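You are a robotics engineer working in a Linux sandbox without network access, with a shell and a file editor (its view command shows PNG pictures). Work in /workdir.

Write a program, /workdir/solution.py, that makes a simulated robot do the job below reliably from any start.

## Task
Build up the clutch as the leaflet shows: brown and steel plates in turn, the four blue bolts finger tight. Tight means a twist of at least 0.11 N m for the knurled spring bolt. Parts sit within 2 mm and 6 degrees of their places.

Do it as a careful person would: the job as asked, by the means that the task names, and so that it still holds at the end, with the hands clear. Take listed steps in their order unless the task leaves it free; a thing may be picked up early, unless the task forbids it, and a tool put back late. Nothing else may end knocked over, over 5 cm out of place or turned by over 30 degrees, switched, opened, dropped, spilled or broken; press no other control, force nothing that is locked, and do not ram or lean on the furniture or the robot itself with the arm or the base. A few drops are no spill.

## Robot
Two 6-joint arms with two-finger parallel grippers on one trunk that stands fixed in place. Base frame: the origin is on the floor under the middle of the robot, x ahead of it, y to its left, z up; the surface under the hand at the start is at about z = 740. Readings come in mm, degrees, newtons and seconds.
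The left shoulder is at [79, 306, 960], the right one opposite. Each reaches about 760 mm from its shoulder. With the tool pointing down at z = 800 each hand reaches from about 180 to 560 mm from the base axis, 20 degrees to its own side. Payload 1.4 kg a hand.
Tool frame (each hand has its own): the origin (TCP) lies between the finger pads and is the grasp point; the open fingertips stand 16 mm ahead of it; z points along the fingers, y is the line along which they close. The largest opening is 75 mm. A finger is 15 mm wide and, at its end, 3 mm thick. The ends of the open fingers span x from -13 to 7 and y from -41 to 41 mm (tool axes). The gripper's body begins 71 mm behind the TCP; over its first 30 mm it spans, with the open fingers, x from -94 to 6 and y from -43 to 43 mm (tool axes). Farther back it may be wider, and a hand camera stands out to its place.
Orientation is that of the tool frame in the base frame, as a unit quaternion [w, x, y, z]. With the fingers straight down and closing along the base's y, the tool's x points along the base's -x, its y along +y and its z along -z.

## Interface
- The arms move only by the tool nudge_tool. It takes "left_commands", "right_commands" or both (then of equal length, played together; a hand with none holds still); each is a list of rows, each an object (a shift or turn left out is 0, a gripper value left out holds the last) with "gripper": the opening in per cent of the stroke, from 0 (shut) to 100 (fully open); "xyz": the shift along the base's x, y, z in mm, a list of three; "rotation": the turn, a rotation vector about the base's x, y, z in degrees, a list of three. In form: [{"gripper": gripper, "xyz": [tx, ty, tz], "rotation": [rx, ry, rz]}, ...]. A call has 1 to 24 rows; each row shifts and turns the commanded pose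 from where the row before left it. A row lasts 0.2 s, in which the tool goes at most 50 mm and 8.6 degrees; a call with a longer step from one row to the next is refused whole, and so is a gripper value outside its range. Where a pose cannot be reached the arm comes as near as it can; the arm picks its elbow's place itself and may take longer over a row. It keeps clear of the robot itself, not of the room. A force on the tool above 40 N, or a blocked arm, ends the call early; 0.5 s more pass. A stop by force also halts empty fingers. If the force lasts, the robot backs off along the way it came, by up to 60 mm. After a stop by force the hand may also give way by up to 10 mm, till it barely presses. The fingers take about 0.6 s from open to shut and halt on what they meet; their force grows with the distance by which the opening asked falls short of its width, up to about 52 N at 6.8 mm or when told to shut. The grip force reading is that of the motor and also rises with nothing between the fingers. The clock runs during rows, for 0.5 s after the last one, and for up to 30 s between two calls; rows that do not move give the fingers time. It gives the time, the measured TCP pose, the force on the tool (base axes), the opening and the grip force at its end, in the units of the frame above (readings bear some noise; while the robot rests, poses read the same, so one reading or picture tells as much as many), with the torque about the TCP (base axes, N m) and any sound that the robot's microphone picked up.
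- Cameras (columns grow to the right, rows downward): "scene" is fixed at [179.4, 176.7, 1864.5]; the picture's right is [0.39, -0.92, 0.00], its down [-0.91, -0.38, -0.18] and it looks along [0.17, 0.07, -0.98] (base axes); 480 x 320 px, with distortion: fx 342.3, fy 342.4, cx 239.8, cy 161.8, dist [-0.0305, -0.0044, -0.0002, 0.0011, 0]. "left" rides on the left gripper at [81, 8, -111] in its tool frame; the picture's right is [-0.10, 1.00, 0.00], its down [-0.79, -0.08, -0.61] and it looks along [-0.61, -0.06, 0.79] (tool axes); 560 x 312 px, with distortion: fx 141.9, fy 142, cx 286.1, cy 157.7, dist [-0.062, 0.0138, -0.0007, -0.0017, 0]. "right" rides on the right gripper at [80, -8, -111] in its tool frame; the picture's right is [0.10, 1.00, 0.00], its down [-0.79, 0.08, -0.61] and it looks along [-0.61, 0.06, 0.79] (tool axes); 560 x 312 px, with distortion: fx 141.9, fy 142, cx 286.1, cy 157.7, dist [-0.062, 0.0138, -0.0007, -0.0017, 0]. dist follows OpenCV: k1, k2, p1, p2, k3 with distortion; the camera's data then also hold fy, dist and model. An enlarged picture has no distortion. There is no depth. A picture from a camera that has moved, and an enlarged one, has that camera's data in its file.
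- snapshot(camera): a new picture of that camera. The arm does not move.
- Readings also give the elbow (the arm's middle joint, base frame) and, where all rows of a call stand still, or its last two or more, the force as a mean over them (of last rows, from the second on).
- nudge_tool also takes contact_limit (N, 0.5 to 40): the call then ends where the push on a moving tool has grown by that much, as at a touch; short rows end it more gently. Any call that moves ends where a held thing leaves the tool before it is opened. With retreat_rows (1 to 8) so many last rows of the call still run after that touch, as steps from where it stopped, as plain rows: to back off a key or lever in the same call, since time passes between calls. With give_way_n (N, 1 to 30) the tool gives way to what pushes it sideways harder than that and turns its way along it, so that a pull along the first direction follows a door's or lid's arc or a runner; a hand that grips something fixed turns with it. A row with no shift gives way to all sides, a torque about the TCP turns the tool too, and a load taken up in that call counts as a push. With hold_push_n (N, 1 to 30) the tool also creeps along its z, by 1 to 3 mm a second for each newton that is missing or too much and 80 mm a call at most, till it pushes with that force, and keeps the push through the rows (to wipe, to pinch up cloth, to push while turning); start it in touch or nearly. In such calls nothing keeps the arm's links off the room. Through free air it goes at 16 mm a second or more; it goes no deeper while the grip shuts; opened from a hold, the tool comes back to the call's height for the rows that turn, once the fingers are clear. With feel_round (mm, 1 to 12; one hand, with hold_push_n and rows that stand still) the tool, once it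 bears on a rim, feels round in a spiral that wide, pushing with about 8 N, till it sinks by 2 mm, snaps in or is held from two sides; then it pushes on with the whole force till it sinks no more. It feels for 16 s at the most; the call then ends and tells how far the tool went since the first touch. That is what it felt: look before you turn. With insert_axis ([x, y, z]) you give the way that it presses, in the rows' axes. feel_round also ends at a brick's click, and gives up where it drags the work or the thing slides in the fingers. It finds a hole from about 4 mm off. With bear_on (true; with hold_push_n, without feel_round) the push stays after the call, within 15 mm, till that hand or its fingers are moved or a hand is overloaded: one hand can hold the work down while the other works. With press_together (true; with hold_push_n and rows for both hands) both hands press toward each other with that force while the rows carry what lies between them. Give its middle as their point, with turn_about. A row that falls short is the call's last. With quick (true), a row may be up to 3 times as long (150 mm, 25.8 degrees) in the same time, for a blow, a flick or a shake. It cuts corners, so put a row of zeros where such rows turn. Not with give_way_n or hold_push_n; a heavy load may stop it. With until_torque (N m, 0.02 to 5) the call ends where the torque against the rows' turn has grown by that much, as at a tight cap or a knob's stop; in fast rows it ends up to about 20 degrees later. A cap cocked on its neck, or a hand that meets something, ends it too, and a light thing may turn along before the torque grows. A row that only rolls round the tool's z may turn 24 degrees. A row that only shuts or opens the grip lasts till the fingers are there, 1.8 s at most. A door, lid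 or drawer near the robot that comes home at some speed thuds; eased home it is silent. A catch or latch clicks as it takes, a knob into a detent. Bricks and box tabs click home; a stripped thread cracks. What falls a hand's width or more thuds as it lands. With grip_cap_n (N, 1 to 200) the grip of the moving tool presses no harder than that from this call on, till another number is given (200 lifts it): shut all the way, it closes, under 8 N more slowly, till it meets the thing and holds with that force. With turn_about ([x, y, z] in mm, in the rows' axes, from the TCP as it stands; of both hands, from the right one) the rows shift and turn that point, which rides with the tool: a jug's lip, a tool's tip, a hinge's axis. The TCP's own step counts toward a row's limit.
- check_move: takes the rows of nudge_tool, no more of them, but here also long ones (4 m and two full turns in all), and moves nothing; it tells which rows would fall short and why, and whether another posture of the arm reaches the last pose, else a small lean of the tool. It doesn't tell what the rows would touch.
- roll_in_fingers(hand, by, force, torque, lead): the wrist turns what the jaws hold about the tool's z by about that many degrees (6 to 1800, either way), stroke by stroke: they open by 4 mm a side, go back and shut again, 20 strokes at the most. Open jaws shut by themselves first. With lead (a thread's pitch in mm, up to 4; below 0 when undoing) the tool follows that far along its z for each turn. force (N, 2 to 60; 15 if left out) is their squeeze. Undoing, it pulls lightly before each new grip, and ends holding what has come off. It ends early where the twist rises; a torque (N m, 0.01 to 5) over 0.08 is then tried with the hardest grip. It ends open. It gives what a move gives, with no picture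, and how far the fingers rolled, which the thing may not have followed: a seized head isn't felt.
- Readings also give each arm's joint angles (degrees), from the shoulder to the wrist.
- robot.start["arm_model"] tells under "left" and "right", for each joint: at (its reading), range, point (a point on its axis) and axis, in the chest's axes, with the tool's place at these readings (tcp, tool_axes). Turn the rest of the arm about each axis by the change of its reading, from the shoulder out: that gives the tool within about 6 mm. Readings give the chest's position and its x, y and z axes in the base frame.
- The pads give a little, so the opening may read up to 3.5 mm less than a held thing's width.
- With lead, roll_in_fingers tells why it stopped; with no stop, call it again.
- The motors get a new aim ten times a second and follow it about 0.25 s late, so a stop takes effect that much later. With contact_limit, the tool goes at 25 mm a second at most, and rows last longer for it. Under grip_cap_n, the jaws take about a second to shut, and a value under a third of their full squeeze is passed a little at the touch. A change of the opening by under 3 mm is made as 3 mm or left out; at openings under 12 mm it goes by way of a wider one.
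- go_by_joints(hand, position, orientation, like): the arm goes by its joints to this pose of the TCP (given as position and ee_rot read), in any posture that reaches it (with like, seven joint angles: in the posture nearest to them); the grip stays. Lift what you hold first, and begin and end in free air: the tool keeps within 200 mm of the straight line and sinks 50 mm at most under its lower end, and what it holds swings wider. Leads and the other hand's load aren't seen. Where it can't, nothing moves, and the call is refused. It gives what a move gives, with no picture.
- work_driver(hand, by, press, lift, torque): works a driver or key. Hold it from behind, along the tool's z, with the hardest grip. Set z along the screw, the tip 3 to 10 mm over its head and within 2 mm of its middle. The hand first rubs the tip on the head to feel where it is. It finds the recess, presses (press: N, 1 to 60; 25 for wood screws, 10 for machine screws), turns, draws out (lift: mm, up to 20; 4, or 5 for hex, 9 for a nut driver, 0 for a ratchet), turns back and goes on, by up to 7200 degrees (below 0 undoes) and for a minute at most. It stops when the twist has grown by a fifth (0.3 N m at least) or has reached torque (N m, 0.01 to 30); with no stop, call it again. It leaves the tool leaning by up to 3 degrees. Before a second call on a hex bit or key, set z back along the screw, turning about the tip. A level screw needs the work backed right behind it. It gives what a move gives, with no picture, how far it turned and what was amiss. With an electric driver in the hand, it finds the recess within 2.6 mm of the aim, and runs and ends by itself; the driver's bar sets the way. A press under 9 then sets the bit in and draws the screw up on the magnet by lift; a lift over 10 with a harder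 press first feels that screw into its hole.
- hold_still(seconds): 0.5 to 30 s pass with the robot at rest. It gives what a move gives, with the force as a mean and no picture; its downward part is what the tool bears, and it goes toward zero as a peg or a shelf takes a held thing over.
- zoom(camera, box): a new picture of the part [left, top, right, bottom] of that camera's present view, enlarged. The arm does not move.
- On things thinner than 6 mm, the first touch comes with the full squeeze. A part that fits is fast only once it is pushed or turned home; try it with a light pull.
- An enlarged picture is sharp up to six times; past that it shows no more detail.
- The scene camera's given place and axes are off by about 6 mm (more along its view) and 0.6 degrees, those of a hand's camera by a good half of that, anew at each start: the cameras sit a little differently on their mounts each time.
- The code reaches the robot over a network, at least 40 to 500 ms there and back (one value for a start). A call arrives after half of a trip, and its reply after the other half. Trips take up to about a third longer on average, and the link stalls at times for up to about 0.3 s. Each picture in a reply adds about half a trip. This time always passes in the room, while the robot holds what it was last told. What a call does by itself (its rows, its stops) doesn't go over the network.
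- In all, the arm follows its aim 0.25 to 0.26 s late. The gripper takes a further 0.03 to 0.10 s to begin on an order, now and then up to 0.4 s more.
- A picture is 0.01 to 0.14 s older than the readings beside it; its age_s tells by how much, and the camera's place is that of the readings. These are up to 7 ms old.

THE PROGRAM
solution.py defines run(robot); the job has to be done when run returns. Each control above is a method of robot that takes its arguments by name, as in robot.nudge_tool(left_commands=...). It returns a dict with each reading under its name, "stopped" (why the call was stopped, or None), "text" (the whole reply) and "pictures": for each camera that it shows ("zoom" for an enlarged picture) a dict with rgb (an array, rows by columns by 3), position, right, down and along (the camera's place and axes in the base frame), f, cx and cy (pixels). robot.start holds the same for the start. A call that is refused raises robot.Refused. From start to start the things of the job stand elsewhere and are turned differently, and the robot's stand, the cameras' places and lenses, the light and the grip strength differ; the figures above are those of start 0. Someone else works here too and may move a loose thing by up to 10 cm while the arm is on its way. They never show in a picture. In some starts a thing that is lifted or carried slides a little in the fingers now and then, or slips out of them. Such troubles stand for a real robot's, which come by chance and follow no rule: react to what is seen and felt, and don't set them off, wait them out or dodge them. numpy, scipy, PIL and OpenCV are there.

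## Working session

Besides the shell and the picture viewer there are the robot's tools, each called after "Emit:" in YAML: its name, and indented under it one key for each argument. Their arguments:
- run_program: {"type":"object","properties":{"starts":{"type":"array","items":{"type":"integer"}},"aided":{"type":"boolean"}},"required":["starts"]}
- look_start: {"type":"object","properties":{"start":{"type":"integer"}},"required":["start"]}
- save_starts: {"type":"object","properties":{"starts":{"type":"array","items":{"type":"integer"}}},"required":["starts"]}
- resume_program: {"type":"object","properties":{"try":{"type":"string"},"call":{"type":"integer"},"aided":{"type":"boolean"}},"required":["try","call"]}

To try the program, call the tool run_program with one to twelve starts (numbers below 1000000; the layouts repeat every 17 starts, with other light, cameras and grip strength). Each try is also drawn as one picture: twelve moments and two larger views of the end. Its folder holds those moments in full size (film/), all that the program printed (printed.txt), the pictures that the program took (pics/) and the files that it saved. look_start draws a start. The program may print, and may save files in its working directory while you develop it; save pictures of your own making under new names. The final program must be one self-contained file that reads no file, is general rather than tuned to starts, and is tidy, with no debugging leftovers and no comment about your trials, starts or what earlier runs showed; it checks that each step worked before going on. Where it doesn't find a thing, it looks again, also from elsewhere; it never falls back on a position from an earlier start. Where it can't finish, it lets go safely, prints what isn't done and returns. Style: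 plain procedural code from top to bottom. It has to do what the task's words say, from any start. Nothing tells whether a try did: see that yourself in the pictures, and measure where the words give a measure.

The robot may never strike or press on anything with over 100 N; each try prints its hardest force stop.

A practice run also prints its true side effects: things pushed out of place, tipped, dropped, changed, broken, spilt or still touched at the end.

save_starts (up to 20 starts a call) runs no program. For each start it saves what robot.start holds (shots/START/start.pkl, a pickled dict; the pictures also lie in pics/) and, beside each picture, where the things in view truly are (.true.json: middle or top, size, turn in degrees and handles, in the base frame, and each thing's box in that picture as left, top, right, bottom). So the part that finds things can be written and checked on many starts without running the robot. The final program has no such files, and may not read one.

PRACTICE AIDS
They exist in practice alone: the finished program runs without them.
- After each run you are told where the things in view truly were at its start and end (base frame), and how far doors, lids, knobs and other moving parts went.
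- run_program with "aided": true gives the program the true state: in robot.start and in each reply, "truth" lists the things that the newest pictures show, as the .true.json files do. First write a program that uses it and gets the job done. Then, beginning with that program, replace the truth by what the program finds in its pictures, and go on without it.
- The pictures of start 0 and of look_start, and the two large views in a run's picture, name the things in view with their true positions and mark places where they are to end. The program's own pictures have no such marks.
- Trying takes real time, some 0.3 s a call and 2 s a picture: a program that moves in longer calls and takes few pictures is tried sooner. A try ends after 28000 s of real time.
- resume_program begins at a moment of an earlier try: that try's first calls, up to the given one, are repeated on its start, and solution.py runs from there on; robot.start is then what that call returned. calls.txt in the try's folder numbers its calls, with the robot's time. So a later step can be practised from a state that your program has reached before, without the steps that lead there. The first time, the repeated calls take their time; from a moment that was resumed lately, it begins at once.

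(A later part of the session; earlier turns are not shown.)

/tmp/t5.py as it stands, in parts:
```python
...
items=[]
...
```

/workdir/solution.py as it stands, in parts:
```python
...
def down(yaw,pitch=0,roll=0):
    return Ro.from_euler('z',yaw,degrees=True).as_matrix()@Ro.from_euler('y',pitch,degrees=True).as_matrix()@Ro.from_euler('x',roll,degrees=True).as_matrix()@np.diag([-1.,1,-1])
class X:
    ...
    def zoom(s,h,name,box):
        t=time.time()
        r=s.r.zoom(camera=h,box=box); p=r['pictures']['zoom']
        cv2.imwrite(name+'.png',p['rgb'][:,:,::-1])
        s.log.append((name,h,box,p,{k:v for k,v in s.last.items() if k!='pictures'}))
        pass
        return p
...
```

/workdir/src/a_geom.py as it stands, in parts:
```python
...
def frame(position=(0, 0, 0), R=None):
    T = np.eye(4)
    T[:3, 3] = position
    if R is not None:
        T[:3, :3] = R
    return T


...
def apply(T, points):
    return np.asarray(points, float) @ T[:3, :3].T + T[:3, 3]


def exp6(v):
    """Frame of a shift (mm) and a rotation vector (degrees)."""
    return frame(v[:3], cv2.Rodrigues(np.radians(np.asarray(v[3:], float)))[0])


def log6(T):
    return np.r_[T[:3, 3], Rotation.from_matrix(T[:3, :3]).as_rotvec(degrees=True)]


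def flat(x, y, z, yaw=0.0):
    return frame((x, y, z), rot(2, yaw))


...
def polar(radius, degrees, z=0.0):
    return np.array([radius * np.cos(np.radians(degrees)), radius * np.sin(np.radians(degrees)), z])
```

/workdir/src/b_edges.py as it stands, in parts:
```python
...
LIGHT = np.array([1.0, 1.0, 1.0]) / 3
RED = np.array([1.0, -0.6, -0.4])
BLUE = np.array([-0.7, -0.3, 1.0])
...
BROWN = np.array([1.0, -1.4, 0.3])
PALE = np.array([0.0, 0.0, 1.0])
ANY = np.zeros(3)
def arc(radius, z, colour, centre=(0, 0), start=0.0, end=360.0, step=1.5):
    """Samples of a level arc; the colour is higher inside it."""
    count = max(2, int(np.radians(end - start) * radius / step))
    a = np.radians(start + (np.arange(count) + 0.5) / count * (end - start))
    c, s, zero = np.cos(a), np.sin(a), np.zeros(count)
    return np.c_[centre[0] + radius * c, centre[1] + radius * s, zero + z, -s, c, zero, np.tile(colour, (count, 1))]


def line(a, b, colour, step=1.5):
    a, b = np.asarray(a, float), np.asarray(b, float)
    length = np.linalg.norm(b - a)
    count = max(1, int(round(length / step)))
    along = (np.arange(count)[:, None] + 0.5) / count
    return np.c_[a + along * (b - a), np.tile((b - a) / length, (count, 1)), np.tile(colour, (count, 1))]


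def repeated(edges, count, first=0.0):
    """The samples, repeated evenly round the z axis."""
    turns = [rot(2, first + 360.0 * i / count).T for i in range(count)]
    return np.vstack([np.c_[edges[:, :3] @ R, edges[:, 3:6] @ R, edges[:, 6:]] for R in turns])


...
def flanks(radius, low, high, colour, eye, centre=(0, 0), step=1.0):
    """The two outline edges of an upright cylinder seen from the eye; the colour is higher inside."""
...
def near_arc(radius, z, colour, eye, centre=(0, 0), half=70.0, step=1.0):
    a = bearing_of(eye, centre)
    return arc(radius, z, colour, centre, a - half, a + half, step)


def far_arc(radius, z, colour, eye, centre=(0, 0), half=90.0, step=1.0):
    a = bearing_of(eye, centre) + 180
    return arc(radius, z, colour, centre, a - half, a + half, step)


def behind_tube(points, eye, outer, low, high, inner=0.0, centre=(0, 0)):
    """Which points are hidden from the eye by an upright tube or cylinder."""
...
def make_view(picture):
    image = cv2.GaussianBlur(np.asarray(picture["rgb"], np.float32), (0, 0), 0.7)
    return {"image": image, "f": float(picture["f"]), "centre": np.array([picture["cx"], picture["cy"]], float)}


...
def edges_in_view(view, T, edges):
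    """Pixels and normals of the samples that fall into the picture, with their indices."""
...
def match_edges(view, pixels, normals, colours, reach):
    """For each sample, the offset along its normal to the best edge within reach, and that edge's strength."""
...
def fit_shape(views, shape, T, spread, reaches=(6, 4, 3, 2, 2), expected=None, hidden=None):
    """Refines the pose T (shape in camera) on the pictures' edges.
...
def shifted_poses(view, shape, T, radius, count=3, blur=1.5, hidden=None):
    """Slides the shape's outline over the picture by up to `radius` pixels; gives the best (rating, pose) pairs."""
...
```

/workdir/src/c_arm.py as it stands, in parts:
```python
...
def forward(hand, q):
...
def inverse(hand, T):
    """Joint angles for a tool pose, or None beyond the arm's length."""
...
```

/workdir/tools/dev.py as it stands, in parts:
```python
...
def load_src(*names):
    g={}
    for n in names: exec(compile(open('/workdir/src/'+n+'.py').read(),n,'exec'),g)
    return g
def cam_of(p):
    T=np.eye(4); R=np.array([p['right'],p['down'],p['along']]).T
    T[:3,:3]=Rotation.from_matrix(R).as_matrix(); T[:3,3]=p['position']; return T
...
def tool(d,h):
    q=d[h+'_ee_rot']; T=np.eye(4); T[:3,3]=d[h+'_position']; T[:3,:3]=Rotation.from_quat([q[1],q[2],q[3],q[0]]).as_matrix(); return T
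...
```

View /tmp/a.png

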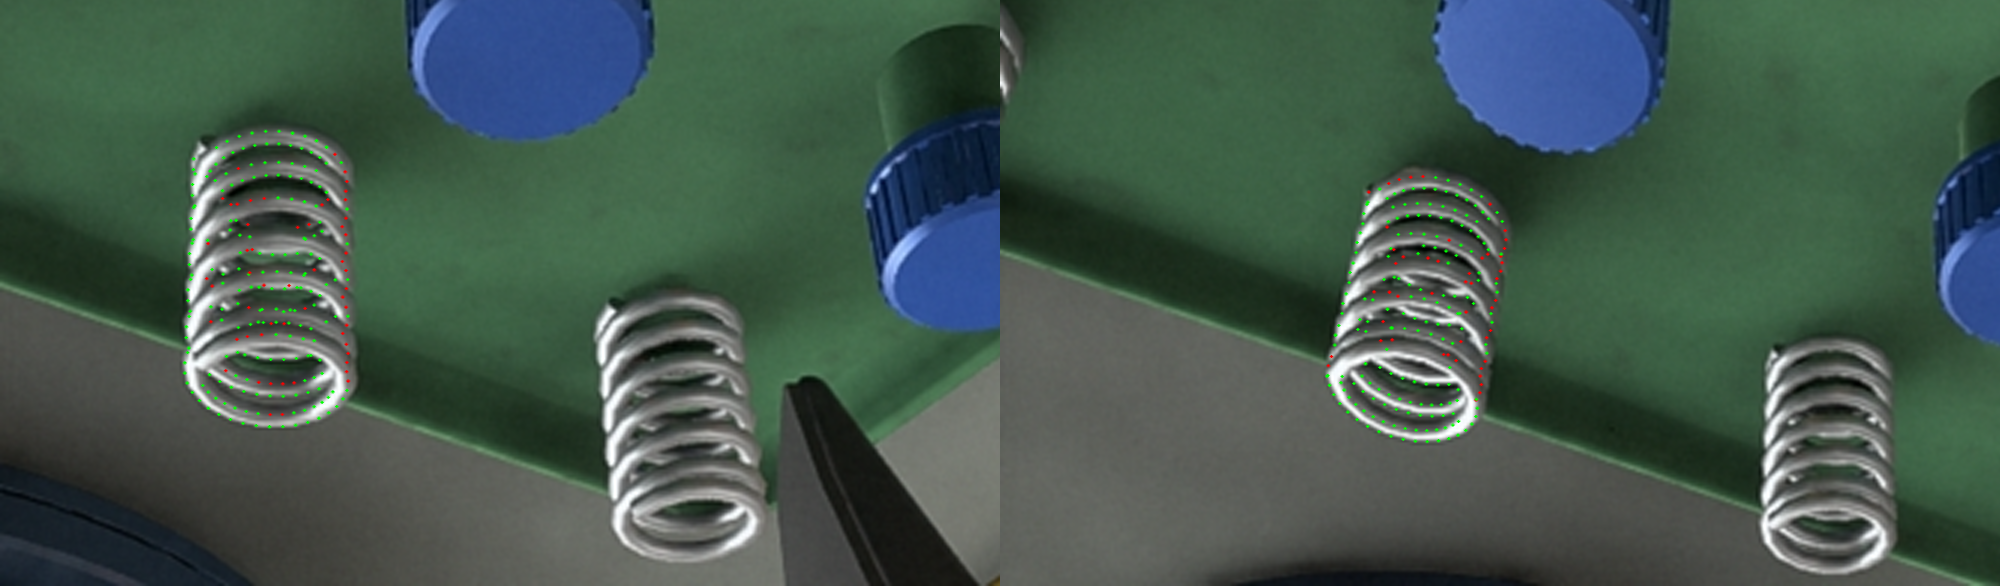

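```bash
cd /workdir
cat > /tmp/h2.py <<'E'
import sys; sys.path.insert(0,'/workdir/tools')
from dev import *
G=load_src('a_geom','b_edges','c_arm','d_shapes'); globals().update(G)
LL=[e for e in pickle.load(open('runs/009_start2/log.pkl','rb')) if e[0][0]=='H']
print(LL[0][3]['position'],LL[0][3]['right'],LL[0][4]['left_position'],LL[0][4]['left_ee_rot'])
Ms=[inv(cam_of(e[3]))@tool(e[4],'left') for e in LL]; M=Ms[0]@exp6(np.mean([log6(inv(Ms[0])@m) for m in Ms],0))
R=rot(2,-22)@rot(1,-32)@np.diag([-1.,1,-1]); p=np.array([600,75,845.]); cmds=[p]*3
for e in(rot(2,-22)@[0,1.5,0],rot(2,-22)@[1.5,0,0],np.array([0,0,2.])):
    for sg,n in((1,5),(-1,9),(1,4)):
        for i in range(n): p=p+sg*e; cmds.append(p)
cmds+=[p]*6
v=make_view(LL[0][3]); best=None
for yaw in range(0,90,10):
    for s,T in shifted_poses(v,basket_shape,inv(cam_of(LL[0][3]))@flat(590,79,740,yaw),120,2,2.):
        f=fit_shape([v],basket_shape,T,(15,15,15,4,4,4),(12,9,6,5,4,3,2,2))
        if best is None or f[1]>best[1]: best=f
W=cam_of(LL[0][3])@best[0]; print(best[1]); q0=None
for e,c in zip(LL,cmds):
    C=cam_of(e[3]); f=fit_shape([make_view(e[3])],basket_shape,inv(C)@W,(15,15,15,4,4,4),(16,12,9,6,5,4,3,2,2))
    Tt=W@inv(f[0])@M; Tr=C@M; qc=inverse('left',frame(c,R)); qr=inverse('left',Tr); qt=inverse('left',Tt)
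    if q0 is None: q0=qc
    print(e[0][1:7],'%.2f'%f[1],'cmd',np.round(qc-q0,2)[:4],'lag',np.round(qc-qr,2),'unread',np.round(qt-qr,2))
E
python3 /tmp/h2.py
```

```text
[484.2 128.  898. ] [0.4595 0.8865 0.0533] [600.4, 71.4, 848.6] [0.278, 0.189, 0.94, -0.056]
0.9258474576271186
001_t 0.93 cmd [0. 0. 0. 0.] lag [-0.31  0.74 -0.93  1.    0.15  0.27] unread [-0.  0. -0.  0. -0.  0.]
002_t 0.94 cmd [0. 0. 0. 0.] lag [-0.31  0.73 -0.92  0.89  0.13  0.24] unread [-0.01 -0.02  0.05  0.    0.02  0.01]
003_t 0.94 cmd [0. 0. 0. 0.] lag [-0.27  0.69 -0.84  0.84  0.16  0.26] unread [ 0.03 -0.07  0.15 -0.04  0.06  0.04]
004_y+ 0.94 cmd [-0.16 -0.01  0.01 -0.01] lag [-0.27  0.64 -0.74  0.78  0.08  0.15] unread [ 0.19  0.05 -0.07  0.05  0.05  0.07]
005_y+ 0.95 cmd [-0.32 -0.01  0.02 -0.01] lag [-0.27  0.58 -0.61  0.69  0.04  0.04] unread [ 0.26  0.01  0.04 -0.02  0.11  0.1 ]
006_y+ 0.94 cmd [-0.48 -0.01  0.02 -0.01] lag [-0.23  0.48 -0.49  0.69 -0.05 -0.08] unread [ 0.23 -0.05  0.08 -0.02  0.11  0.13]
007_y+ 0.93 cmd [-0.64 -0.01  0.03 -0.01] lag [-0.24  0.31 -0.16  0.53 -0.13 -0.19] unread [ 0.24 -0.03  0.05  0.    0.11  0.16]
008_y+ 0.93 cmd [-0.8  -0.01  0.03 -0.01] lag [-0.21  0.32 -0.12  0.46 -0.19 -0.33] unread [ 0.23 -0.    0.08 -0.05  0.13  0.16]
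009_y- 0.93 cmd [-0.64 -0.01  0.03 -0.01] lag [-0.09  0.29 -0.11  0.47 -0.12 -0.2 ] unread [ 0.18 -0.    0.04 -0.    0.11  0.13]
010_y- 0.92 cmd [-0.48 -0.01  0.02 -0.01] lag [-0.13  0.35 -0.24  0.42 -0.05 -0.08] unread [-0.02  0.07 -0.06  0.05  0.11  0.14]
011_y- 0.93 cmd [-0.32 -0.01  0.02 -0.01] lag [-0.14  0.3  -0.15  0.38  0.01  0.02] unread [-0.12  0.02  0.04 -0.    0.08  0.1 ]
012_y- 0.93 cmd [-0.16 -0.01  0.01 -0.01] lag [-0.05  0.31 -0.17  0.39  0.08  0.15] unread [-0.12  0.04 -0.    0.03  0.07  0.08]
013_y- 0.94 cmd [0. 0. 0. 0.] lag [-0.11  0.31 -0.23  0.45  0.17  0.28] unread [-0.11  0.05 -0.1   0.09  0.07  0.07]
014_y- 0.94 cmd [ 0.16  0.01 -0.01  0.01] lag [-0.04  0.29 -0.12  0.38  0.23  0.41] unread [-0.11  0.02  0.04 -0.    0.05  0.07]
015_y- 0.92 cmd [ 0.32  0.02 -0.03  0.02] lag [-0.11  0.26 -0.12  0.36  0.22  0.34] unread [-0.14  0.    0.04 -0.02  0.04  0.02]
016_y- 0.93 cmd [ 0.48  0.03 -0.05  0.03] lag [-0.01  0.22 -0.07  0.36  0.24  0.41] unread [-0.12 -0.04  0.13 -0.04  0.03  0.05]
017_y- 0.93 cmd [ 0.64  0.04 -0.07  0.04] lag [-0.05  0.26 -0.13  0.38  0.23  0.37] unread [-0.13  0.02  0.06 -0.01  0.03  0.02]
018_y+ 0.93 cmd [ 0.48  0.03 -0.05  0.03] lag [-0.1   0.3  -0.31  0.39  0.18  0.28] unread [-0.02  0.08 -0.02  0.02  0.07  0.07]
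019_y+ 0.93 cmd [ 0.32  0.02 -0.03  0.02] lag [-0.1   0.3  -0.3   0.39  0.1   0.16] unread [ 0.14  0.07  0.02 -0.    0.09  0.1 ]
020_y+ 0.92 cmd [ 0.16  0.01 -0.01  0.01] lag [-0.16  0.32 -0.34  0.41  0.04  0.  ] unread [ 0.23  0.11 -0.04  0.03  0.1   0.08]
021_y+ 0.94 cmd [0. 0. 0. 0.] lag [-0.14  0.31 -0.07  0.4  -0.05 -0.1 ] unread [ 0.23  0.1  -0.15  0.09  0.1   0.1 ]
022_x+ 0.94 cmd [-0.    0.53 -1.    0.47] lag [-0.12  0.13  0.27  0.34 -0.03 -0.1 ] unread [ 0.23 -0.03  0.08  0.01  0.1   0.09]
023_x+ 0.94 cmd [-0.    1.07 -2.04  0.96] lag [-0.17  0.4  -0.27  0.6  -0.06 -0.12] unread [ 0.18  0.13 -0.28  0.22  0.07  0.04]
024_x+ 0.95 cmd [-0.01  1.63 -3.1   1.47] lag [-0.17  0.51 -0.45  0.65 -0.06 -0.11] unread [ 0.18  0.1  -0.2   0.18  0.09  0.06]
025_x+ 0.96 cmd [-0.01  2.2  -4.19  1.99] lag [-0.16  0.24  0.13  0.37 -0.05 -0.1 ] unread [ 0.19  0.04 -0.09  0.11  0.1   0.08]
026_x+ 0.95 cmd [-0.01  2.79 -5.32  2.53] lag [-0.14  0.35 -0.18  0.52 -0.05 -0.11] unread [ 0.19  0.13 -0.25  0.16  0.09  0.07]
027_x- 0.94 cmd [-0.01  2.2  -4.19  1.99] lag [-0.1  -0.2  -0.1  -0.15 -0.03 -0.09] unread [ 0.22  0.24 -0.1   0.08  0.12  0.13]
028_x- 0.93 cmd [-0.01  1.63 -3.1   1.47] lag [-0.12 -0.36  0.03 -0.57 -0.04 -0.11] unread [ 0.2   0.23 -0.08  0.1   0.12  0.12]
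029_x- 0.93 cmd [-0.    1.07 -2.04  0.96] lag [-0.14 -0.49  0.41 -0.84 -0.06 -0.1 ] unread [ 0.17  0.29 -0.19  0.15  0.1   0.14]
030_x- 0.92 cmd [-0.    0.53 -1.    0.47] lag [-0.12 -0.31 -0.14 -0.55 -0.05 -0.12] unread [ 0.18  0.2  -0.04  0.08  0.1   0.11]
031_x- 0.92 cmd [0. 0. 0. 0.] lag [-0.12 -0.45  0.25 -0.75 -0.03 -0.09] unread [ 0.18  0.14  0.1  -0.01  0.12  0.14]
032_x- 0.93 cmd [ 0.   -0.52  0.98 -0.46] lag [-0.14 -0.48  0.31 -0.75 -0.06 -0.12] unread [0.16 0.18 0.01 0.05 0.1  0.1 ]
033_x- 0.92 cmd [ 0.   -1.02  1.94 -0.91] lag [-0.09 -0.2  -0.34 -0.43 -0.03 -0.08] unread [ 0.2   0.29 -0.2   0.15  0.12  0.17]
034_x- 0.90 cmd [ 0.01 -1.52  2.87 -1.35] lag [-0.12 -0.29 -0.04 -0.62 -0.04 -0.09] unread [ 0.17  0.28 -0.14  0.11  0.11  0.14]
035_x- 0.92 cmd [ 0.01 -2.01  3.79 -1.78] lag [-0.12 -0.43  0.33 -0.8  -0.05 -0.08] unread [ 0.16  0.22 -0.08  0.1   0.11  0.14]
036_x+ 0.93 cmd [ 0.01 -1.52  2.87 -1.35] lag [-0.1   0.05 -0.44 -0.33 -0.06 -0.1 ] unread [ 0.18  0.19 -0.12  0.12  0.09  0.14]
037_x+ 0.92 cmd [ 0.   -1.02  1.94 -0.91] lag [-0.05  0.41 -0.12  0.04 -0.02 -0.08] unread [ 0.22 -0.03  0.11 -0.01  0.14  0.11]
038_x+ 0.93 cmd [ 0.   -0.52  0.98 -0.46] lag [-0.11  0.29 -0.03  0.45 -0.04 -0.08] unread [ 0.17  0.01 -0.05  0.06  0.12  0.12]
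039_x+ 0.94 cmd [0. 0. 0. 0.] lag [-0.11  0.39 -0.16  0.43 -0.04 -0.08] unread [ 0.16 -0.05  0.13 -0.07  0.11  0.11]
040_z+ 0.93 cmd [ 0.   -0.07 -0.32  0.39] lag [-0.07  0.28 -0.26  0.52 -0.06 -0.1 ] unread [ 0.19 -0.07  0.2  -0.05  0.09  0.08]
041_z+ 0.93 cmd [ 0.   -0.14 -0.64  0.78] lag [-0.13  0.28 -0.11  0.55 -0.06 -0.12] unread [ 0.13  0.05 -0.08  0.11  0.08  0.04]
042_z+ 0.95 cmd [ 0.   -0.21 -0.97  1.18] lag [-0.04  0.14 -0.07  0.52 -0.02 -0.06] unread [ 0.22 -0.03  0.1   0.02  0.11  0.09]
043_z+ 0.93 cmd [ 0.   -0.27 -1.31  1.58] lag [-0.1   0.15 -0.23  0.58 -0.06 -0.08] unread [0.15 0.02 0.08 0.01 0.08 0.09]
044_z+ 0.93 cmd [ 0.   -0.33 -1.66  1.99] lag [-0.09  0.18 -0.57  0.73 -0.05 -0.09] unread [ 0.16  0.1  -0.02  0.08  0.1   0.09]
045_z- 0.93 cmd [ 0.   -0.27 -1.31  1.58] lag [-0.08  0.21 -0.19  0.33 -0.05 -0.09] unread [ 0.16  0.07 -0.05  0.1   0.07  0.06]
046_z- 0.93 cmd [ 0.   -0.21 -0.97  1.18] lag [-0.07  0.25  0.1  -0.06 -0.05 -0.08] unread [ 0.17  0.06 -0.1   0.13  0.08  0.08]
047_z- 0.93 cmd [ 0.   -0.14 -0.64  0.78] lag [-0.06  0.14  0.42 -0.44 -0.03 -0.05] unread [ 0.18  0.05 -0.11  0.15  0.1   0.1 ]
048_z- 0.92 cmd [ 0.   -0.07 -0.32  0.39] lag [-0.05  0.13  0.4  -0.94 -0.02 -0.06] unread [ 0.19 -0.02  0.13 -0.03  0.13  0.14]
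049_z- 0.92 cmd [0. 0. 0. 0.] lag [-0.1   0.24  0.09 -0.66 -0.05 -0.08] unread [ 0.14  0.05 -0.11  0.14  0.11  0.13]
050_z- 0.94 cmd [ 0.    0.08  0.31 -0.39] lag [-0.12  0.31 -0.29 -0.47 -0.05 -0.09] unread [ 0.12  0.11 -0.07  0.06  0.12  0.13]
051_z- 0.92 cmd [ 0.    0.16  0.61 -0.77] lag [-0.14  0.26 -0.02 -0.64 -0.06 -0.1 ] unread [ 0.1  -0.02  0.08  0.02  0.11  0.12]
052_z- 0.92 cmd [ 0.    0.25  0.9  -1.15] lag [-0.14  0.41 -0.11 -0.63 -0.04 -0.09] unread [ 0.09  0.07 -0.13  0.11  0.13  0.13]
053_z- 0.93 cmd [ 0.    0.34  1.19 -1.53] lag [-0.15  0.44  0.13 -0.86 -0.06 -0.08] unread [ 0.08  0.07 -0.18  0.16  0.11  0.12]
054_z+ 0.92 cmd [ 0.    0.25  0.9  -1.15] lag [-0.15  0.32 -0.1  -0.47 -0.06 -0.08] unread [ 0.08  0.09 -0.17  0.16  0.11  0.12]
055_z+ 0.94 cmd [ 0.    0.16  0.61 -0.77] lag [-0.11  0.26 -0.04 -0.09 -0.05 -0.08] unread [ 0.12  0.12 -0.18  0.13  0.12  0.13]
056_z+ 0.93 cmd [ 0.    0.08  0.31 -0.39] lag [-0.16  0.15 -0.04  0.3  -0.07 -0.11] unread [ 0.07  0.09 -0.12  0.13  0.11  0.1 ]
057_z+ 0.93 cmd [0. 0. 0. 0.] lag [-0.14  0.12 -0.14  0.47 -0.06 -0.09] unread [ 0.09  0.13 -0.1   0.09  0.11  0.1 ]
058_fr 0.92 cmd [0. 0. 0. 0.] lag [ 0.05  0.34 -0.12 -0.42  0.3   0.55] unread [-0.1  -0.02  0.02  0.07  0.03  0.05]
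059_fr 0.92 cmd [0. 0. 0. 0.] lag [-0.15 -0.11 -0.45 -0.38 -0.6  -0.4 ] unread [ 0.19  0.29 -0.19  0.14  0.23  0.17]
060_fr 0.93 cmd [0. 0. 0. 0.] lag [-0.08  0.55 -0.5  -0.53  0.23  0.43] unread [-0.1  -0.01  0.05  0.04  0.03  0.08]
061_fr 0.92 cmd [0. 0. 0. 0.] lag [-0.1  -0.58  0.47 -0.88 -0.58 -0.38] unread [ 0.22  0.21 -0.02  0.07  0.22  0.16]
062_fr 0.93 cmd [0. 0. 0. 0.] lag [ 0.07  0.67 -0.67 -0.43  0.3   0.56] unread [-0.11  0.04 -0.07  0.11  0.02  0.06]
063_fr 0.91 cmd [0. 0. 0. 0.] lag [-0.24 -0.08 -0.29 -0.57 -0.65 -0.47] unread [ 0.19  0.22 -0.03  0.04  0.21  0.15]
```

```bash
cd /workdir; python3 /tmp/t5.py 2>&1 | head -7
cat > src/d_shapes.py <<'E'


# ---------------------------------------------------------------- the parts' shapes (mm)
# A part's frame has z along its axis and its origin at its lowest point; a bolt's is under its head.

TABLE = 740.0
POSTS = [polar(27.0, a)[:2] for a in (45, 135, 225, 315)]
POST_TOP, HUB_TOP, RIM_TOP, NUT_TOP = 66.0, 50.1, 54.0, 36.0

BASKET_RIM = repeated(np.vstack([arc(63.2, RIM_TOP, -LIGHT, start=10.5, end=34.5),
                                 arc(65.53, RIM_TOP, LIGHT, start=10.5, end=34.5)]), 8)
BASKET_HUB = np.vstack([arc(40.0, HUB_TOP, -LIGHT), repeated(arc(43.65, HUB_TOP, LIGHT, start=11, end=19), 12)])
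BASKET_NUT = np.vstack([arc(4.45, NUT_TOP, -LIGHT, step=0.8),
                        repeated(line([10.83, -4.5, NUT_TOP], [10.83, 4.5, NUT_TOP], ANY), 6, 30)])
BROWN_PLATE = np.vstack([
    repeated(np.vstack([arc(59.3, 3, BROWN, start=2, end=13, step=4), arc(47.56, 3, -BROWN, start=2, end=13, step=4),
                        line([48, 0.86, 3], [57, 0.86, 3], BROWN, 4.5), line([57, -0.86, 3], [48, -0.86, 3], BROWN, 4.5)]), 24),
    repeated(np.vstack([line([65, -5, 2.6], [65, 5, 2.6], PALE), line([60, -6, 2.6], [64.3, -6, 2.6], PALE, 0.8),
                        line([64.3, 6, 2.6], [60, 6, 2.6], PALE, 0.8)]), 8)])
STEEL_PLATE = np.vstack([
    arc(59, 2, LIGHT, step=2),
    repeated(np.vstack([arc(45.87, 2, -LIGHT, start=6, end=24), line([43.27, 2.4, 2], [43.27, -2.4, 2], LIGHT),
                        line([43.4, -3.13, 2], [45.2, -3.13, 2], LIGHT, 0.6), line([45.2, 3.13, 2], [43.4, 3.13, 2], LIGHT, 0.6)]), 12)])


def moved(edges, T):
    return np.c_[apply(T, edges[:, :3]), edges[:, 3:6] @ T[:3, :3].T, edges[:, 6:]]


def placed(shape, T, eye):
    """Edge samples of a shape that stands at T."""
    return moved(shape(apply(inv(T), eye)), T)


def post_top(eye, centre, low=54.0):
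    return np.vstack([far_arc(3.02, 65.52, -LIGHT, eye, centre, step=0.8), near_arc(3.17, POST_TOP, -LIGHT, eye, centre, 40, 0.8),
                      far_arc(4.8, POST_TOP, LIGHT, eye, centre, 40, 0.8), near_arc(5.03, 65.6, LIGHT, eye, centre, 90),
                      flanks(5.03, low, 65.0, ANY, eye, centre)])


def basket_shape(eye):
    edges = np.vstack([BASKET_RIM, BASKET_HUB, BASKET_NUT])
    covered = behind_tube(edges[:, :3], eye, 43.5, 20, HUB_TOP, 39.5) & (edges[:, 2] < 49)
    for centre in POSTS:
        covered |= behind_tube(edges[:, :3], eye, 5.5, 20, POST_TOP, centre=centre)
    return np.vstack([edges[~covered]] + [post_top(eye, centre) for centre in POSTS])


def brown_shape(eye):
    return BROWN_PLATE


def steel_shape(eye):
    return STEEL_PLATE


def red_shape(eye):
    edges = np.vstack([far_arc(58, 20, RED, eye, half=95, step=2), near_arc(58, 20, LIGHT, eye, half=70, step=2),
                       repeated(arc(9.38, 20, -LIGHT, (27, 0)), 4, 45)])
    edges = edges[~behind_tube(edges[:, :3], eye, 13, 20, 35)]
    return np.vstack([edges, arc(6.66, 33.8, -LIGHT, step=1), near_arc(11.9, 33.8, LIGHT, eye),
                      far_arc(11.9, 33.8, ANY, eye), flanks(11.9, 21, 33, ANY, eye)])


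def rod_shape(eye, low=2.0):
    ends = [near_arc(4.0, 35.0, LIGHT, eye, half=70, step=0.5), far_arc(3.1, 36.0, LIGHT, eye, half=70, step=0.5)]
    if low < 5:
        ends.append(near_arc(4.0, 1.0, ANY, eye, half=70, step=0.5))
    return np.vstack(ends + [flanks(4.03, low, 34, ANY, eye, step=0.7)])


def pusher_shape(eye):
    edges = np.vstack([far_arc(13, 8.7, ANY, eye), near_arc(13, 6.8, ANY, eye, half=80)])
    return np.vstack([edges[~behind_tube(edges[:, :3], eye, 6.8, 9, 21.5)], arc(4.3, 21, ANY, step=0.8),
                      flanks(5.8, 10.5, 18.5, ANY, eye)])


def bearing_shape(eye):
    return np.vstack([far_arc(13, 1.7, GOLD, eye), near_arc(13, 0.2, GOLD, eye, half=80), near_arc(6.33, 1.7, -GOLD, eye, half=85),
                      far_arc(6.33, 0.2, -GOLD, eye, half=60)])


def washer_shape(eye):
    return np.vstack([far_arc(13, 1.4, LIGHT, eye), near_arc(13, 1.4, LIGHT, eye, half=85), near_arc(6.3, 1.4, -LIGHT, eye, half=85)])


def spring_shape(eye):
    turns = np.arange(0.5, 252) / 36
    angle = 2 * np.pi * turns
    wire = np.c_[7.45 * np.cos(angle), 7.45 * np.sin(angle), np.interp(turns, [0, 1, 6, 7], [1, 3.5, 26.5, 29])]
    tangent = np.c_[-np.sin(angle), np.cos(angle), np.full(len(angle), 0.09)]
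    distance = np.linalg.norm(wire - eye, axis=1)
    sight = (wire - eye) / distance[:, None]
    outward = np.cross(sight, tangent)
    size = np.linalg.norm(outward, axis=1)
    outward /= size[:, None]
    other_coil = np.abs(angle[:, None] - angle) > 1.2
    edges = []
    for side in (1, -1):
        beside = wire + side * 1.2 * outward - eye
        beside /= np.linalg.norm(beside, axis=1)[:, None]
        gap = np.sqrt(np.maximum(0, 1 - (beside @ sight.T) ** 2)) * distance
        clear = ~((gap < 1.0) & other_coil).any(1) & (size > 0.5)
        edges.append(np.c_[wire + side * 0.68 * outward, side * tangent, np.tile(LIGHT, (len(wire), 1))][clear])
    return np.vstack(edges)


def bolt_shape(eye):
    return np.vstack([near_arc(8.8, 10.8, LIGHT, eye, half=80), far_arc(9.1, 10.8, BLUE, eye, half=60),
                      near_arc(9.93, 0, BLUE, eye, half=80), flanks(9.93, 1.5, 9.5, BLUE, eye, step=0.7)])


FINGER_END = 16.0
FINGER_DEPTHS = [-71.0, -28.0, -12.0, 0.0, 16.0]
FINGER_THICKNESS = [26.0, 13.8, 7.3, 5.4, 2.4]
FINGER_BACK = [-70.0, -38.0, -26.0, -16.0, -5.5]
FINGER_FRONT = 6.5


def finger_shape(opening):
    """Outline of the open fingers as their own camera sees it, in the tool frame."""
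    y = opening / 2
    one = np.vstack([line((6.3, y + 0.8, 16), (6.3, y + 1.6, 16), LIGHT, 0.12), line((6.92, y + 2.56, 14.5), (6.46, y + 5.4, 0), LIGHT, 0.9),
                     line((6.85, y + 7.34, -12), (7.06, y + 13.84, -28), LIGHT, 1.0), line((-27.3, y, -14), (-18.5, y, 0), LIGHT, 1.4)])
    return np.vstack([one, one * [1, -1, 1, -1, 1, -1, 1, 1, 1]])


def in_fingers(points, opening, margin=0.0):
    """Which points of the tool frame lie inside a finger."""
    x, beyond, z = points[..., 0], np.abs(points[..., 1]) - opening / 2, points[..., 2]
    return ((z < FINGER_END + margin) & (beyond > -margin) & (beyond < np.interp(z, FINGER_DEPTHS, FINGER_THICKNESS) + margin)
            & (x < FINGER_FRONT + margin) & (x > np.interp(z, FINGER_DEPTHS, FINGER_BACK) - margin))
E
sed -i 's/^PALE = .*/GOLD = np.array([1.0, -0.3, -0.7])\n&/' src/b_edges.py
cat > src/e_motion.py <<'E'


# ---------------------------------------------------------------- moving the arms
# Poses are in the frame of the readings.  That frame is off by millimetres and degrees, so each goal
# comes from a fresh picture and each move is made relative to where the hand reads now.

JOINT_PLAY = np.array([0.2, 0.4, 0.15, 0.5, 0.28, 0.32])
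RUN_UP = np.array([0.7, 1.0, 1.0, 1.6, 1.4, 1.4])
JOINT_LOW = np.array([-140.0, -80.0, 36.0, -82.0, 10.0, -110.0])
JOINT_HIGH = np.array([165.0, 110.0, 168.0, 82.0, 170.0, 110.0])
STROKE = 75.0


def camera_pose(picture):
    axes = np.array([picture["right"], picture["down"], picture["along"]], float).T
    return frame(picture["position"], Rotation.from_matrix(axes).as_matrix())


def take_reading(bot, reply):
    bot["reply"] = reply
    for hand in SIDE:
        w, x, y, z = reply[hand + "_ee_rot"]
        bot["pose"][hand] = frame(reply[hand + "_position"], Rotation.from_quat([x, y, z, w]).as_matrix())
        bot["opening"][hand] = reply[hand + "_opening"]


def connect(robot):
    bot = {"robot": robot, "pose": {}, "opening": {}, "play": {hand: np.zeros(6) for hand in SIDE}, "held": dict.fromkeys(SIDE)}
    take_reading(bot, robot.start)
    bot["given mount"] = {hand: inv(bot["pose"][hand]) @ camera_pose(robot.start["pictures"][hand]) for hand in SIDE}
    bot["mount"] = dict(bot["given mount"])
    return bot


def tool_rotation(yaw, lean):
    """Fingers down and leaning toward `yaw`, closing level across it."""
    return rot(2, yaw) @ rot(1, -lean) @ np.diag([-1.0, 1.0, -1.0])


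def heading_of(T):
    return np.degrees(np.arctan2(-T[0, 1], T[1, 1]))


def raised(T, height, up=(0, 0, 1)):
    return frame(height * np.asarray(up, float)) @ T


def joint_margin(hand, T):
    q = inverse(hand, T)
    return -90.0 if q is None else float(np.minimum(q - JOINT_LOW, JOINT_HIGH - q).min())


def difference(start, end):
    """Shift and rotation vector, in base axes, from one pose to another."""
    return end[:3, 3] - start[:3, 3], Rotation.from_matrix(end[:3, :3] @ start[:3, :3].T).as_rotvec(degrees=True)


def between(start, end, step=36.0):
    """Evenly spaced poses after the start, up to the end."""
    shift, turn = difference(start, end)
    count = int(max(1, np.ceil(np.linalg.norm(shift) / step), np.ceil(np.linalg.norm(turn) / 6.0)))
    return [frame(start[:3, 3] + shift * k / count, exp6(np.r_[0, 0, 0, turn * k / count])[:3, :3] @ start[:3, :3])
            for k in range(1, count + 1)]


def rows_along(bot, hand, poses):
    """Rows through the poses, with a lead for each joint's friction and backlash."""
    before = inverse(hand, bot["pose"][hand])
    play = bot["play"][hand]
    sent = bot["pose"][hand] if before is None else forward(hand, before + JOINT_PLAY * play)
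    rows = []
    for pose in poses:
        q = inverse(hand, pose)
        if q is not None and before is not None:
            play = np.clip(play + (q - before) / 0.08, -1, 1)
        command = pose if q is None else forward(hand, q + JOINT_PLAY * play)
        for part in between(sent, command, 48.0):
            shift, turn = difference(sent, part)
            rows.append({"xyz": [round(float(v), 3) for v in shift], "rotation": [round(float(v), 4) for v in turn]})
            sent = part
        before = q
    bot["play"][hand] = play
    return rows


def send(bot, hand, rows, **options):
    """Plays rows; tells whether they all ran."""
    for first in range(0, len(rows), 24):
        take_reading(bot, bot["robot"].nudge_tool(**{hand + "_commands": rows[first:first + 24]}, **options))
        if bot["reply"]["stopped"]:
            return False
    return True


def grip_row(opening):
    return {"gripper": float(np.clip(100 * opening / STROKE, 0, 100))}


def move(bot, hand, legs, opening=None, rest=1, **options):
    """Goes through legs of (pose, mm per row)."""
    poses = [bot["pose"][hand]]
    for pose, step in legs:
        poses += between(poses[-1], pose, step)
    rows = rows_along(bot, hand, poses[1:]) + [{"xyz": [0, 0, 0]}] * rest
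    if opening is not None:
        rows[0] = {**rows[0], **grip_row(opening)}
    return send(bot, hand, rows, **options)


def set_grip(bot, hand, opening, **options):
    return send(bot, hand, [grip_row(opening)], **options)


def run_up(hand, T):
    """Legs that end at T with every joint loaded as it is on the way straight down."""
    q, above = inverse(hand, T), inverse(hand, raised(T, 8))
    if q is None or above is None:
        return [(raised(T, 10), 36), (T, 4)]
    back = np.where(np.abs(above - q) > 0.02, np.sign(above - q), 1.0) * np.maximum(np.abs(above - q), RUN_UP)
    back[[0, 4, 5]] = RUN_UP[[0, 4, 5]]
    while forward(hand, q + back)[2, 3] < T[2, 3] + 4:
        back[1:4] += 0.25 * (above - q)[1:4]
    return [(forward(hand, q + share * back), 36) for share in (1.0, 1.0, 0.55, 0.25, 0.08, 0.0)]
E
cat > src/f_look.py <<'E'


# ---------------------------------------------------------------- looking with the hand cameras

def look(bot, hand, points, margin=4.0):
    """An enlarged picture of the hand's camera that takes in these points."""
    lens = bot["robot"].start["pictures"][hand]
    seen = apply(inv(bot["pose"][hand] @ bot["mount"][hand]), points)
    seen = np.c_[np.clip(seen[:, :2] / np.maximum(seen[:, 2:], 20), -2, 2), np.ones(len(seen))]
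    matrix = np.array([[lens["f"], 0, lens["cx"]], [0, lens["fy"], lens["cy"]], [0, 0, 1]], float)
    pixels = cv2.projectPoints(seen, np.zeros(3), np.zeros(3), matrix, np.array(lens["dist"], float))[0].reshape(-1, 2)
    size = np.array(lens["rgb"].shape[1::-1], float)
    low, high = pixels.min(0) - margin, pixels.max(0) + margin
    half = size / 2 * np.clip(((high - low) / size).max(), 1 / 6, 0.8)
    middle = np.clip((low + high) / 2, half, size - half)
    box = [int(round(v)) for v in np.r_[middle - half, middle + half]]
    picture = bot["robot"].zoom(camera=hand, box=box)["pictures"]["zoom"]
    bot["pose"][hand] = camera_pose(picture) @ inv(bot["given mount"][hand])
    return {**make_view(picture), "hand": hand, "camera": bot["pose"][hand] @ bot["mount"][hand]}


def outline(T, radius, low, high):
    """Points round an upright cylinder at T."""
    return apply(T, [polar(radius, a, z) for a in range(0, 360, 30) for z in (low, high)])


def covering(bot, hand, with_held=True):
    """A test that tells which points (camera frame) are behind the fingers or behind what they hold."""
    mount, opening, held = bot["mount"][hand], bot["opening"][hand], bot["held"][hand]
    if held:
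        opening = max(opening, held["part"]["width"])

    def hidden(points):
        points = apply(mount, points)
        toward = mount[:3, 3] - points
        length = np.linalg.norm(toward, axis=1)[:, None, None]
        reach = np.linspace(0, 1, 40)[None, :, None] * np.minimum(length - 2, 110) + np.maximum(2, length - 175)
        covered = in_fingers(points[:, None] + reach * toward[:, None] / length, opening, 0.7 if with_held or not held else 0.0).any(1)
        if held and with_held:
            to_part = inv(held["pose"])
            for inner, outer, low, high in held["part"]["solids"]:
                covered |= behind_tube(apply(to_part, points), apply(to_part, mount[:3, 3]), outer + 0.7, low - 0.5, high + 0.5, inner - 0.7)
        return covered
    return hidden


def calibrate_mount(bot, hand):
    """Finds where the camera truly sits on the hand, from the open fingers in its picture."""
    given = bot["given mount"][hand]
    edges = finger_shape(bot["opening"][hand])
    view = look(bot, hand, apply(bot["pose"][hand], edges[:, :3]), 5)
    fits = []
    for depth in (0.97, 1.0, 1.03):
        start = inv(frame(given[:3, 3] * depth, given[:3, :3]))
        for _, T in shifted_poses(view, lambda eye: edges, start, 50, 1, 2.0):
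            fits.append(fit_shape([view], lambda eye: edges, T, (5, 5, 5, 0.15, 0.15, 0.15), (10, 8, 6, 4, 3, 2, 2), inv(given)))
    T, share = max(fits, key=lambda fit: fit[1])[:2] if fits else (inv(given), 0.0)
    return inv(T), share


def refit(bot, view, shape, guess, spread, reaches=(8, 5, 3, 2, 2), with_held=True):
    """The shape's pose near the guess, and the share of its outline that was seen there."""
    T, share, count, _ = fit_shape([view], shape, inv(view["camera"]) @ guess, spread, reaches,
                                   hidden=covering(bot, view["hand"], with_held))
    return view["camera"] @ T, share if count >= 25 else 0.0


def search(bot, view, shape, guess, spread, radius, yaws=(0,), with_held=True):
    """Like refit, for a shape that may be up to `radius` mm off the guess and turned by any of the yaws."""
    hidden = covering(bot, view["hand"], with_held)
    start = inv(view["camera"]) @ guess
    pixels = min(150, radius * view["f"] / max(start[2, 3], 50))
    found = []
    for yaw in yaws:
        for depth in (0.94, 1.0, 1.06) if radius > 8 else (1.0,):
            T = start @ flat(0, 0, 0, yaw)
            T[:3, 3] *= depth
            found += shifted_poses(view, shape, T, pixels, 2, 2.0, hidden)
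    found.sort(key=lambda pair: -pair[0])
    fits = [refit(bot, view, shape, view["camera"] @ T, spread, (12, 9, 6, 5, 4, 3, 2, 2), with_held) for _, T in found[:4]]
    return max(fits, key=lambda fit: fit[1]) if fits else (guess, 0.0)
E
cat > src/z_dev.py <<'E'


# ---- development hooks (not part of the final program)
import time, pickle
DEV = {'n': 0, 't0': time.time(), 'calls': 0, 'views': [], 'keep': False}
_look, _refit, _search, _send = look, refit, search, send
def say(*a):
    print('[%4d c%d]' % (time.time() - DEV['t0'], DEV['calls']), *[np.round(x, 2).tolist() if isinstance(x, (np.ndarray, float)) else x for x in a])
def look(bot, hand, points, margin=4.0):
    v = _look(bot, hand, points, margin); DEV['n'] += 1; DEV['calls'] += 1; v['n'] = DEV['n']; v['marks'] = []
    return v
def draw(bot, view, shape, W, share, with_held):
    T = inv(view['camera']) @ W; E = shape(inv(T)[:3, 3]); E = E[~covering(bot, view['hand'], with_held)(apply(T, E[:, :3]))]
    keep, px, n = edges_in_view(view, T, E)
    if 'im' not in view: view['im'] = cv2.resize(np.clip(view['image'], 0, 255).astype(np.uint8)[:, :, ::-1], None, fx=1.5, fy=1.5, interpolation=cv2.INTER_CUBIC); view['k'] = 0
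    if len(keep):
        off, st = match_edges(view, px, n, E[keep, 6:], 2)
        for u, o, s in zip(px, off, st):
            cv2.circle(view['im'], tuple(np.round(((u + .5) * 1.5 - .5) * 8).astype(int)), 6, (0, 255, 0) if s > 0 and abs(o) < 1 else (0, 0, 255), -1, cv2.LINE_AA, 3)
    view['k'] += 1
    cv2.putText(view['im'], '%s %.2f' % (getattr(shape, '__name__', ''), share), (4, 18 + 18 * view['k']), 0, .5, (0, 255, 255), 1)
    cv2.imwrite('v%04d.jpg' % view['n'], view['im'], [1, 88])
def refit(bot, view, shape, guess, spread, reaches=(8, 5, 3, 2, 2), with_held=True):
    r = _refit(bot, view, shape, guess, spread, reaches, with_held)
    if not DEV.get('in'): draw(bot, view, shape, r[0], r[1], with_held)
    return r
def search(bot, view, shape, guess, spread, radius, yaws=(0,), with_held=True):
    DEV['in'] = True; r = _search(bot, view, shape, guess, spread, radius, yaws, with_held); DEV['in'] = False
    draw(bot, view, shape, r[0], r[1], with_held)
    return r
def send(bot, hand, rows, **o):
    ok = _send(bot, hand, rows, **o); DEV['calls'] += (len(rows) + 23) // 24
    if not ok: say('STOP', hand, bot['reply']['stopped'], bot['reply'][hand + '_wrist_force'])
    return ok
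def snap(bot, hand, name, points):
    v = look(bot, hand, points); cv2.imwrite(name + '.jpg', np.clip(v['image'], 0, 255).astype(np.uint8)[:, :, ::-1], [1, 92]); return v
E
cat > build.sh <<'E'
#!/bin/bash
# usage: build.sh extra files...  (concatenates src/[a-y]_*.py, dev hooks and the given files into solution.py)
cd /workdir; cat src/[a-y]_*.py src/z_dev.py "$@" > solution.py; python3 -c "import ast;ast.parse(open('solution.py').read())"
E
chmod +x build.sh; python3 - <<'E'
import pickle
s=pickle.load(open('/workdir/shots/0/start.pkl','rb')); print(s.keys()); print({k:(v if k!='rgb' else v.shape) for k,v in s['pictures']['left'].items()})
E
```

```text
[0.99, 0.99, 0.99, 0.99, 1.0, 0.99]
inl 1.00 rms 0.18 ri=45.87(0.01) rt=43.27(0.01) tw=3.13(0.01)
[0.8, 0.87, 0.86, 0.85, 0.64]
inl 0.99 rms 0.24 ri=47.56(0.02) ro=59.30(0.02) gw=0.86(0.01) tw=6.03(0.01) tz=0.12(0.03)
[0.77, 0.77, 0.74, 0.18]
inl 0.76 rms 0.39 pcd=26.95(0.02) hr=9.38(0.01) bz=13.80(0.02) bo=11.86(0.02) bi=6.66(0.03) bf=11.92(0.03)
[0.88, 0.9, 0.88, 0.92, 0.85, 0.86, 0.9, 0.88, 0.89, 0.68, 0.9]
dict_keys(['stopped', 'text', 't', 'left_position', 'left_ee_rot', 'left_wrist_force', 'left_moment', 'left_opening', 'left_finger_force', 'left_joint angles', 'left_elbow', 'right_position', 'right_ee_rot', 'right_wrist_force', 'right_moment', 'right_opening', 'right_finger_force', 'right_joint angles', 'right_elbow', 'chest position', 'chest axes', 'pictures', 'arm_model'])
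{'position': array([ 219.6,  403.9, 1117.9]), 'right': array([0.0883, 0.9961, 0.0068]), 'down': array([ 0.7887, -0.0741,  0.6103]), 'along': array([ 0.6084, -0.0485, -0.7921]), 'f': 141.9, 'cx': 286.1, 'cy': 157.7, 'fy': 142.0, 'dist': array([-0.062 ,  0.0138, -0.0007, -0.0017,  0.    ]), 'model': 'radial', 'age_s': 0.08, 'rgb': (312, 560, 3)}
```

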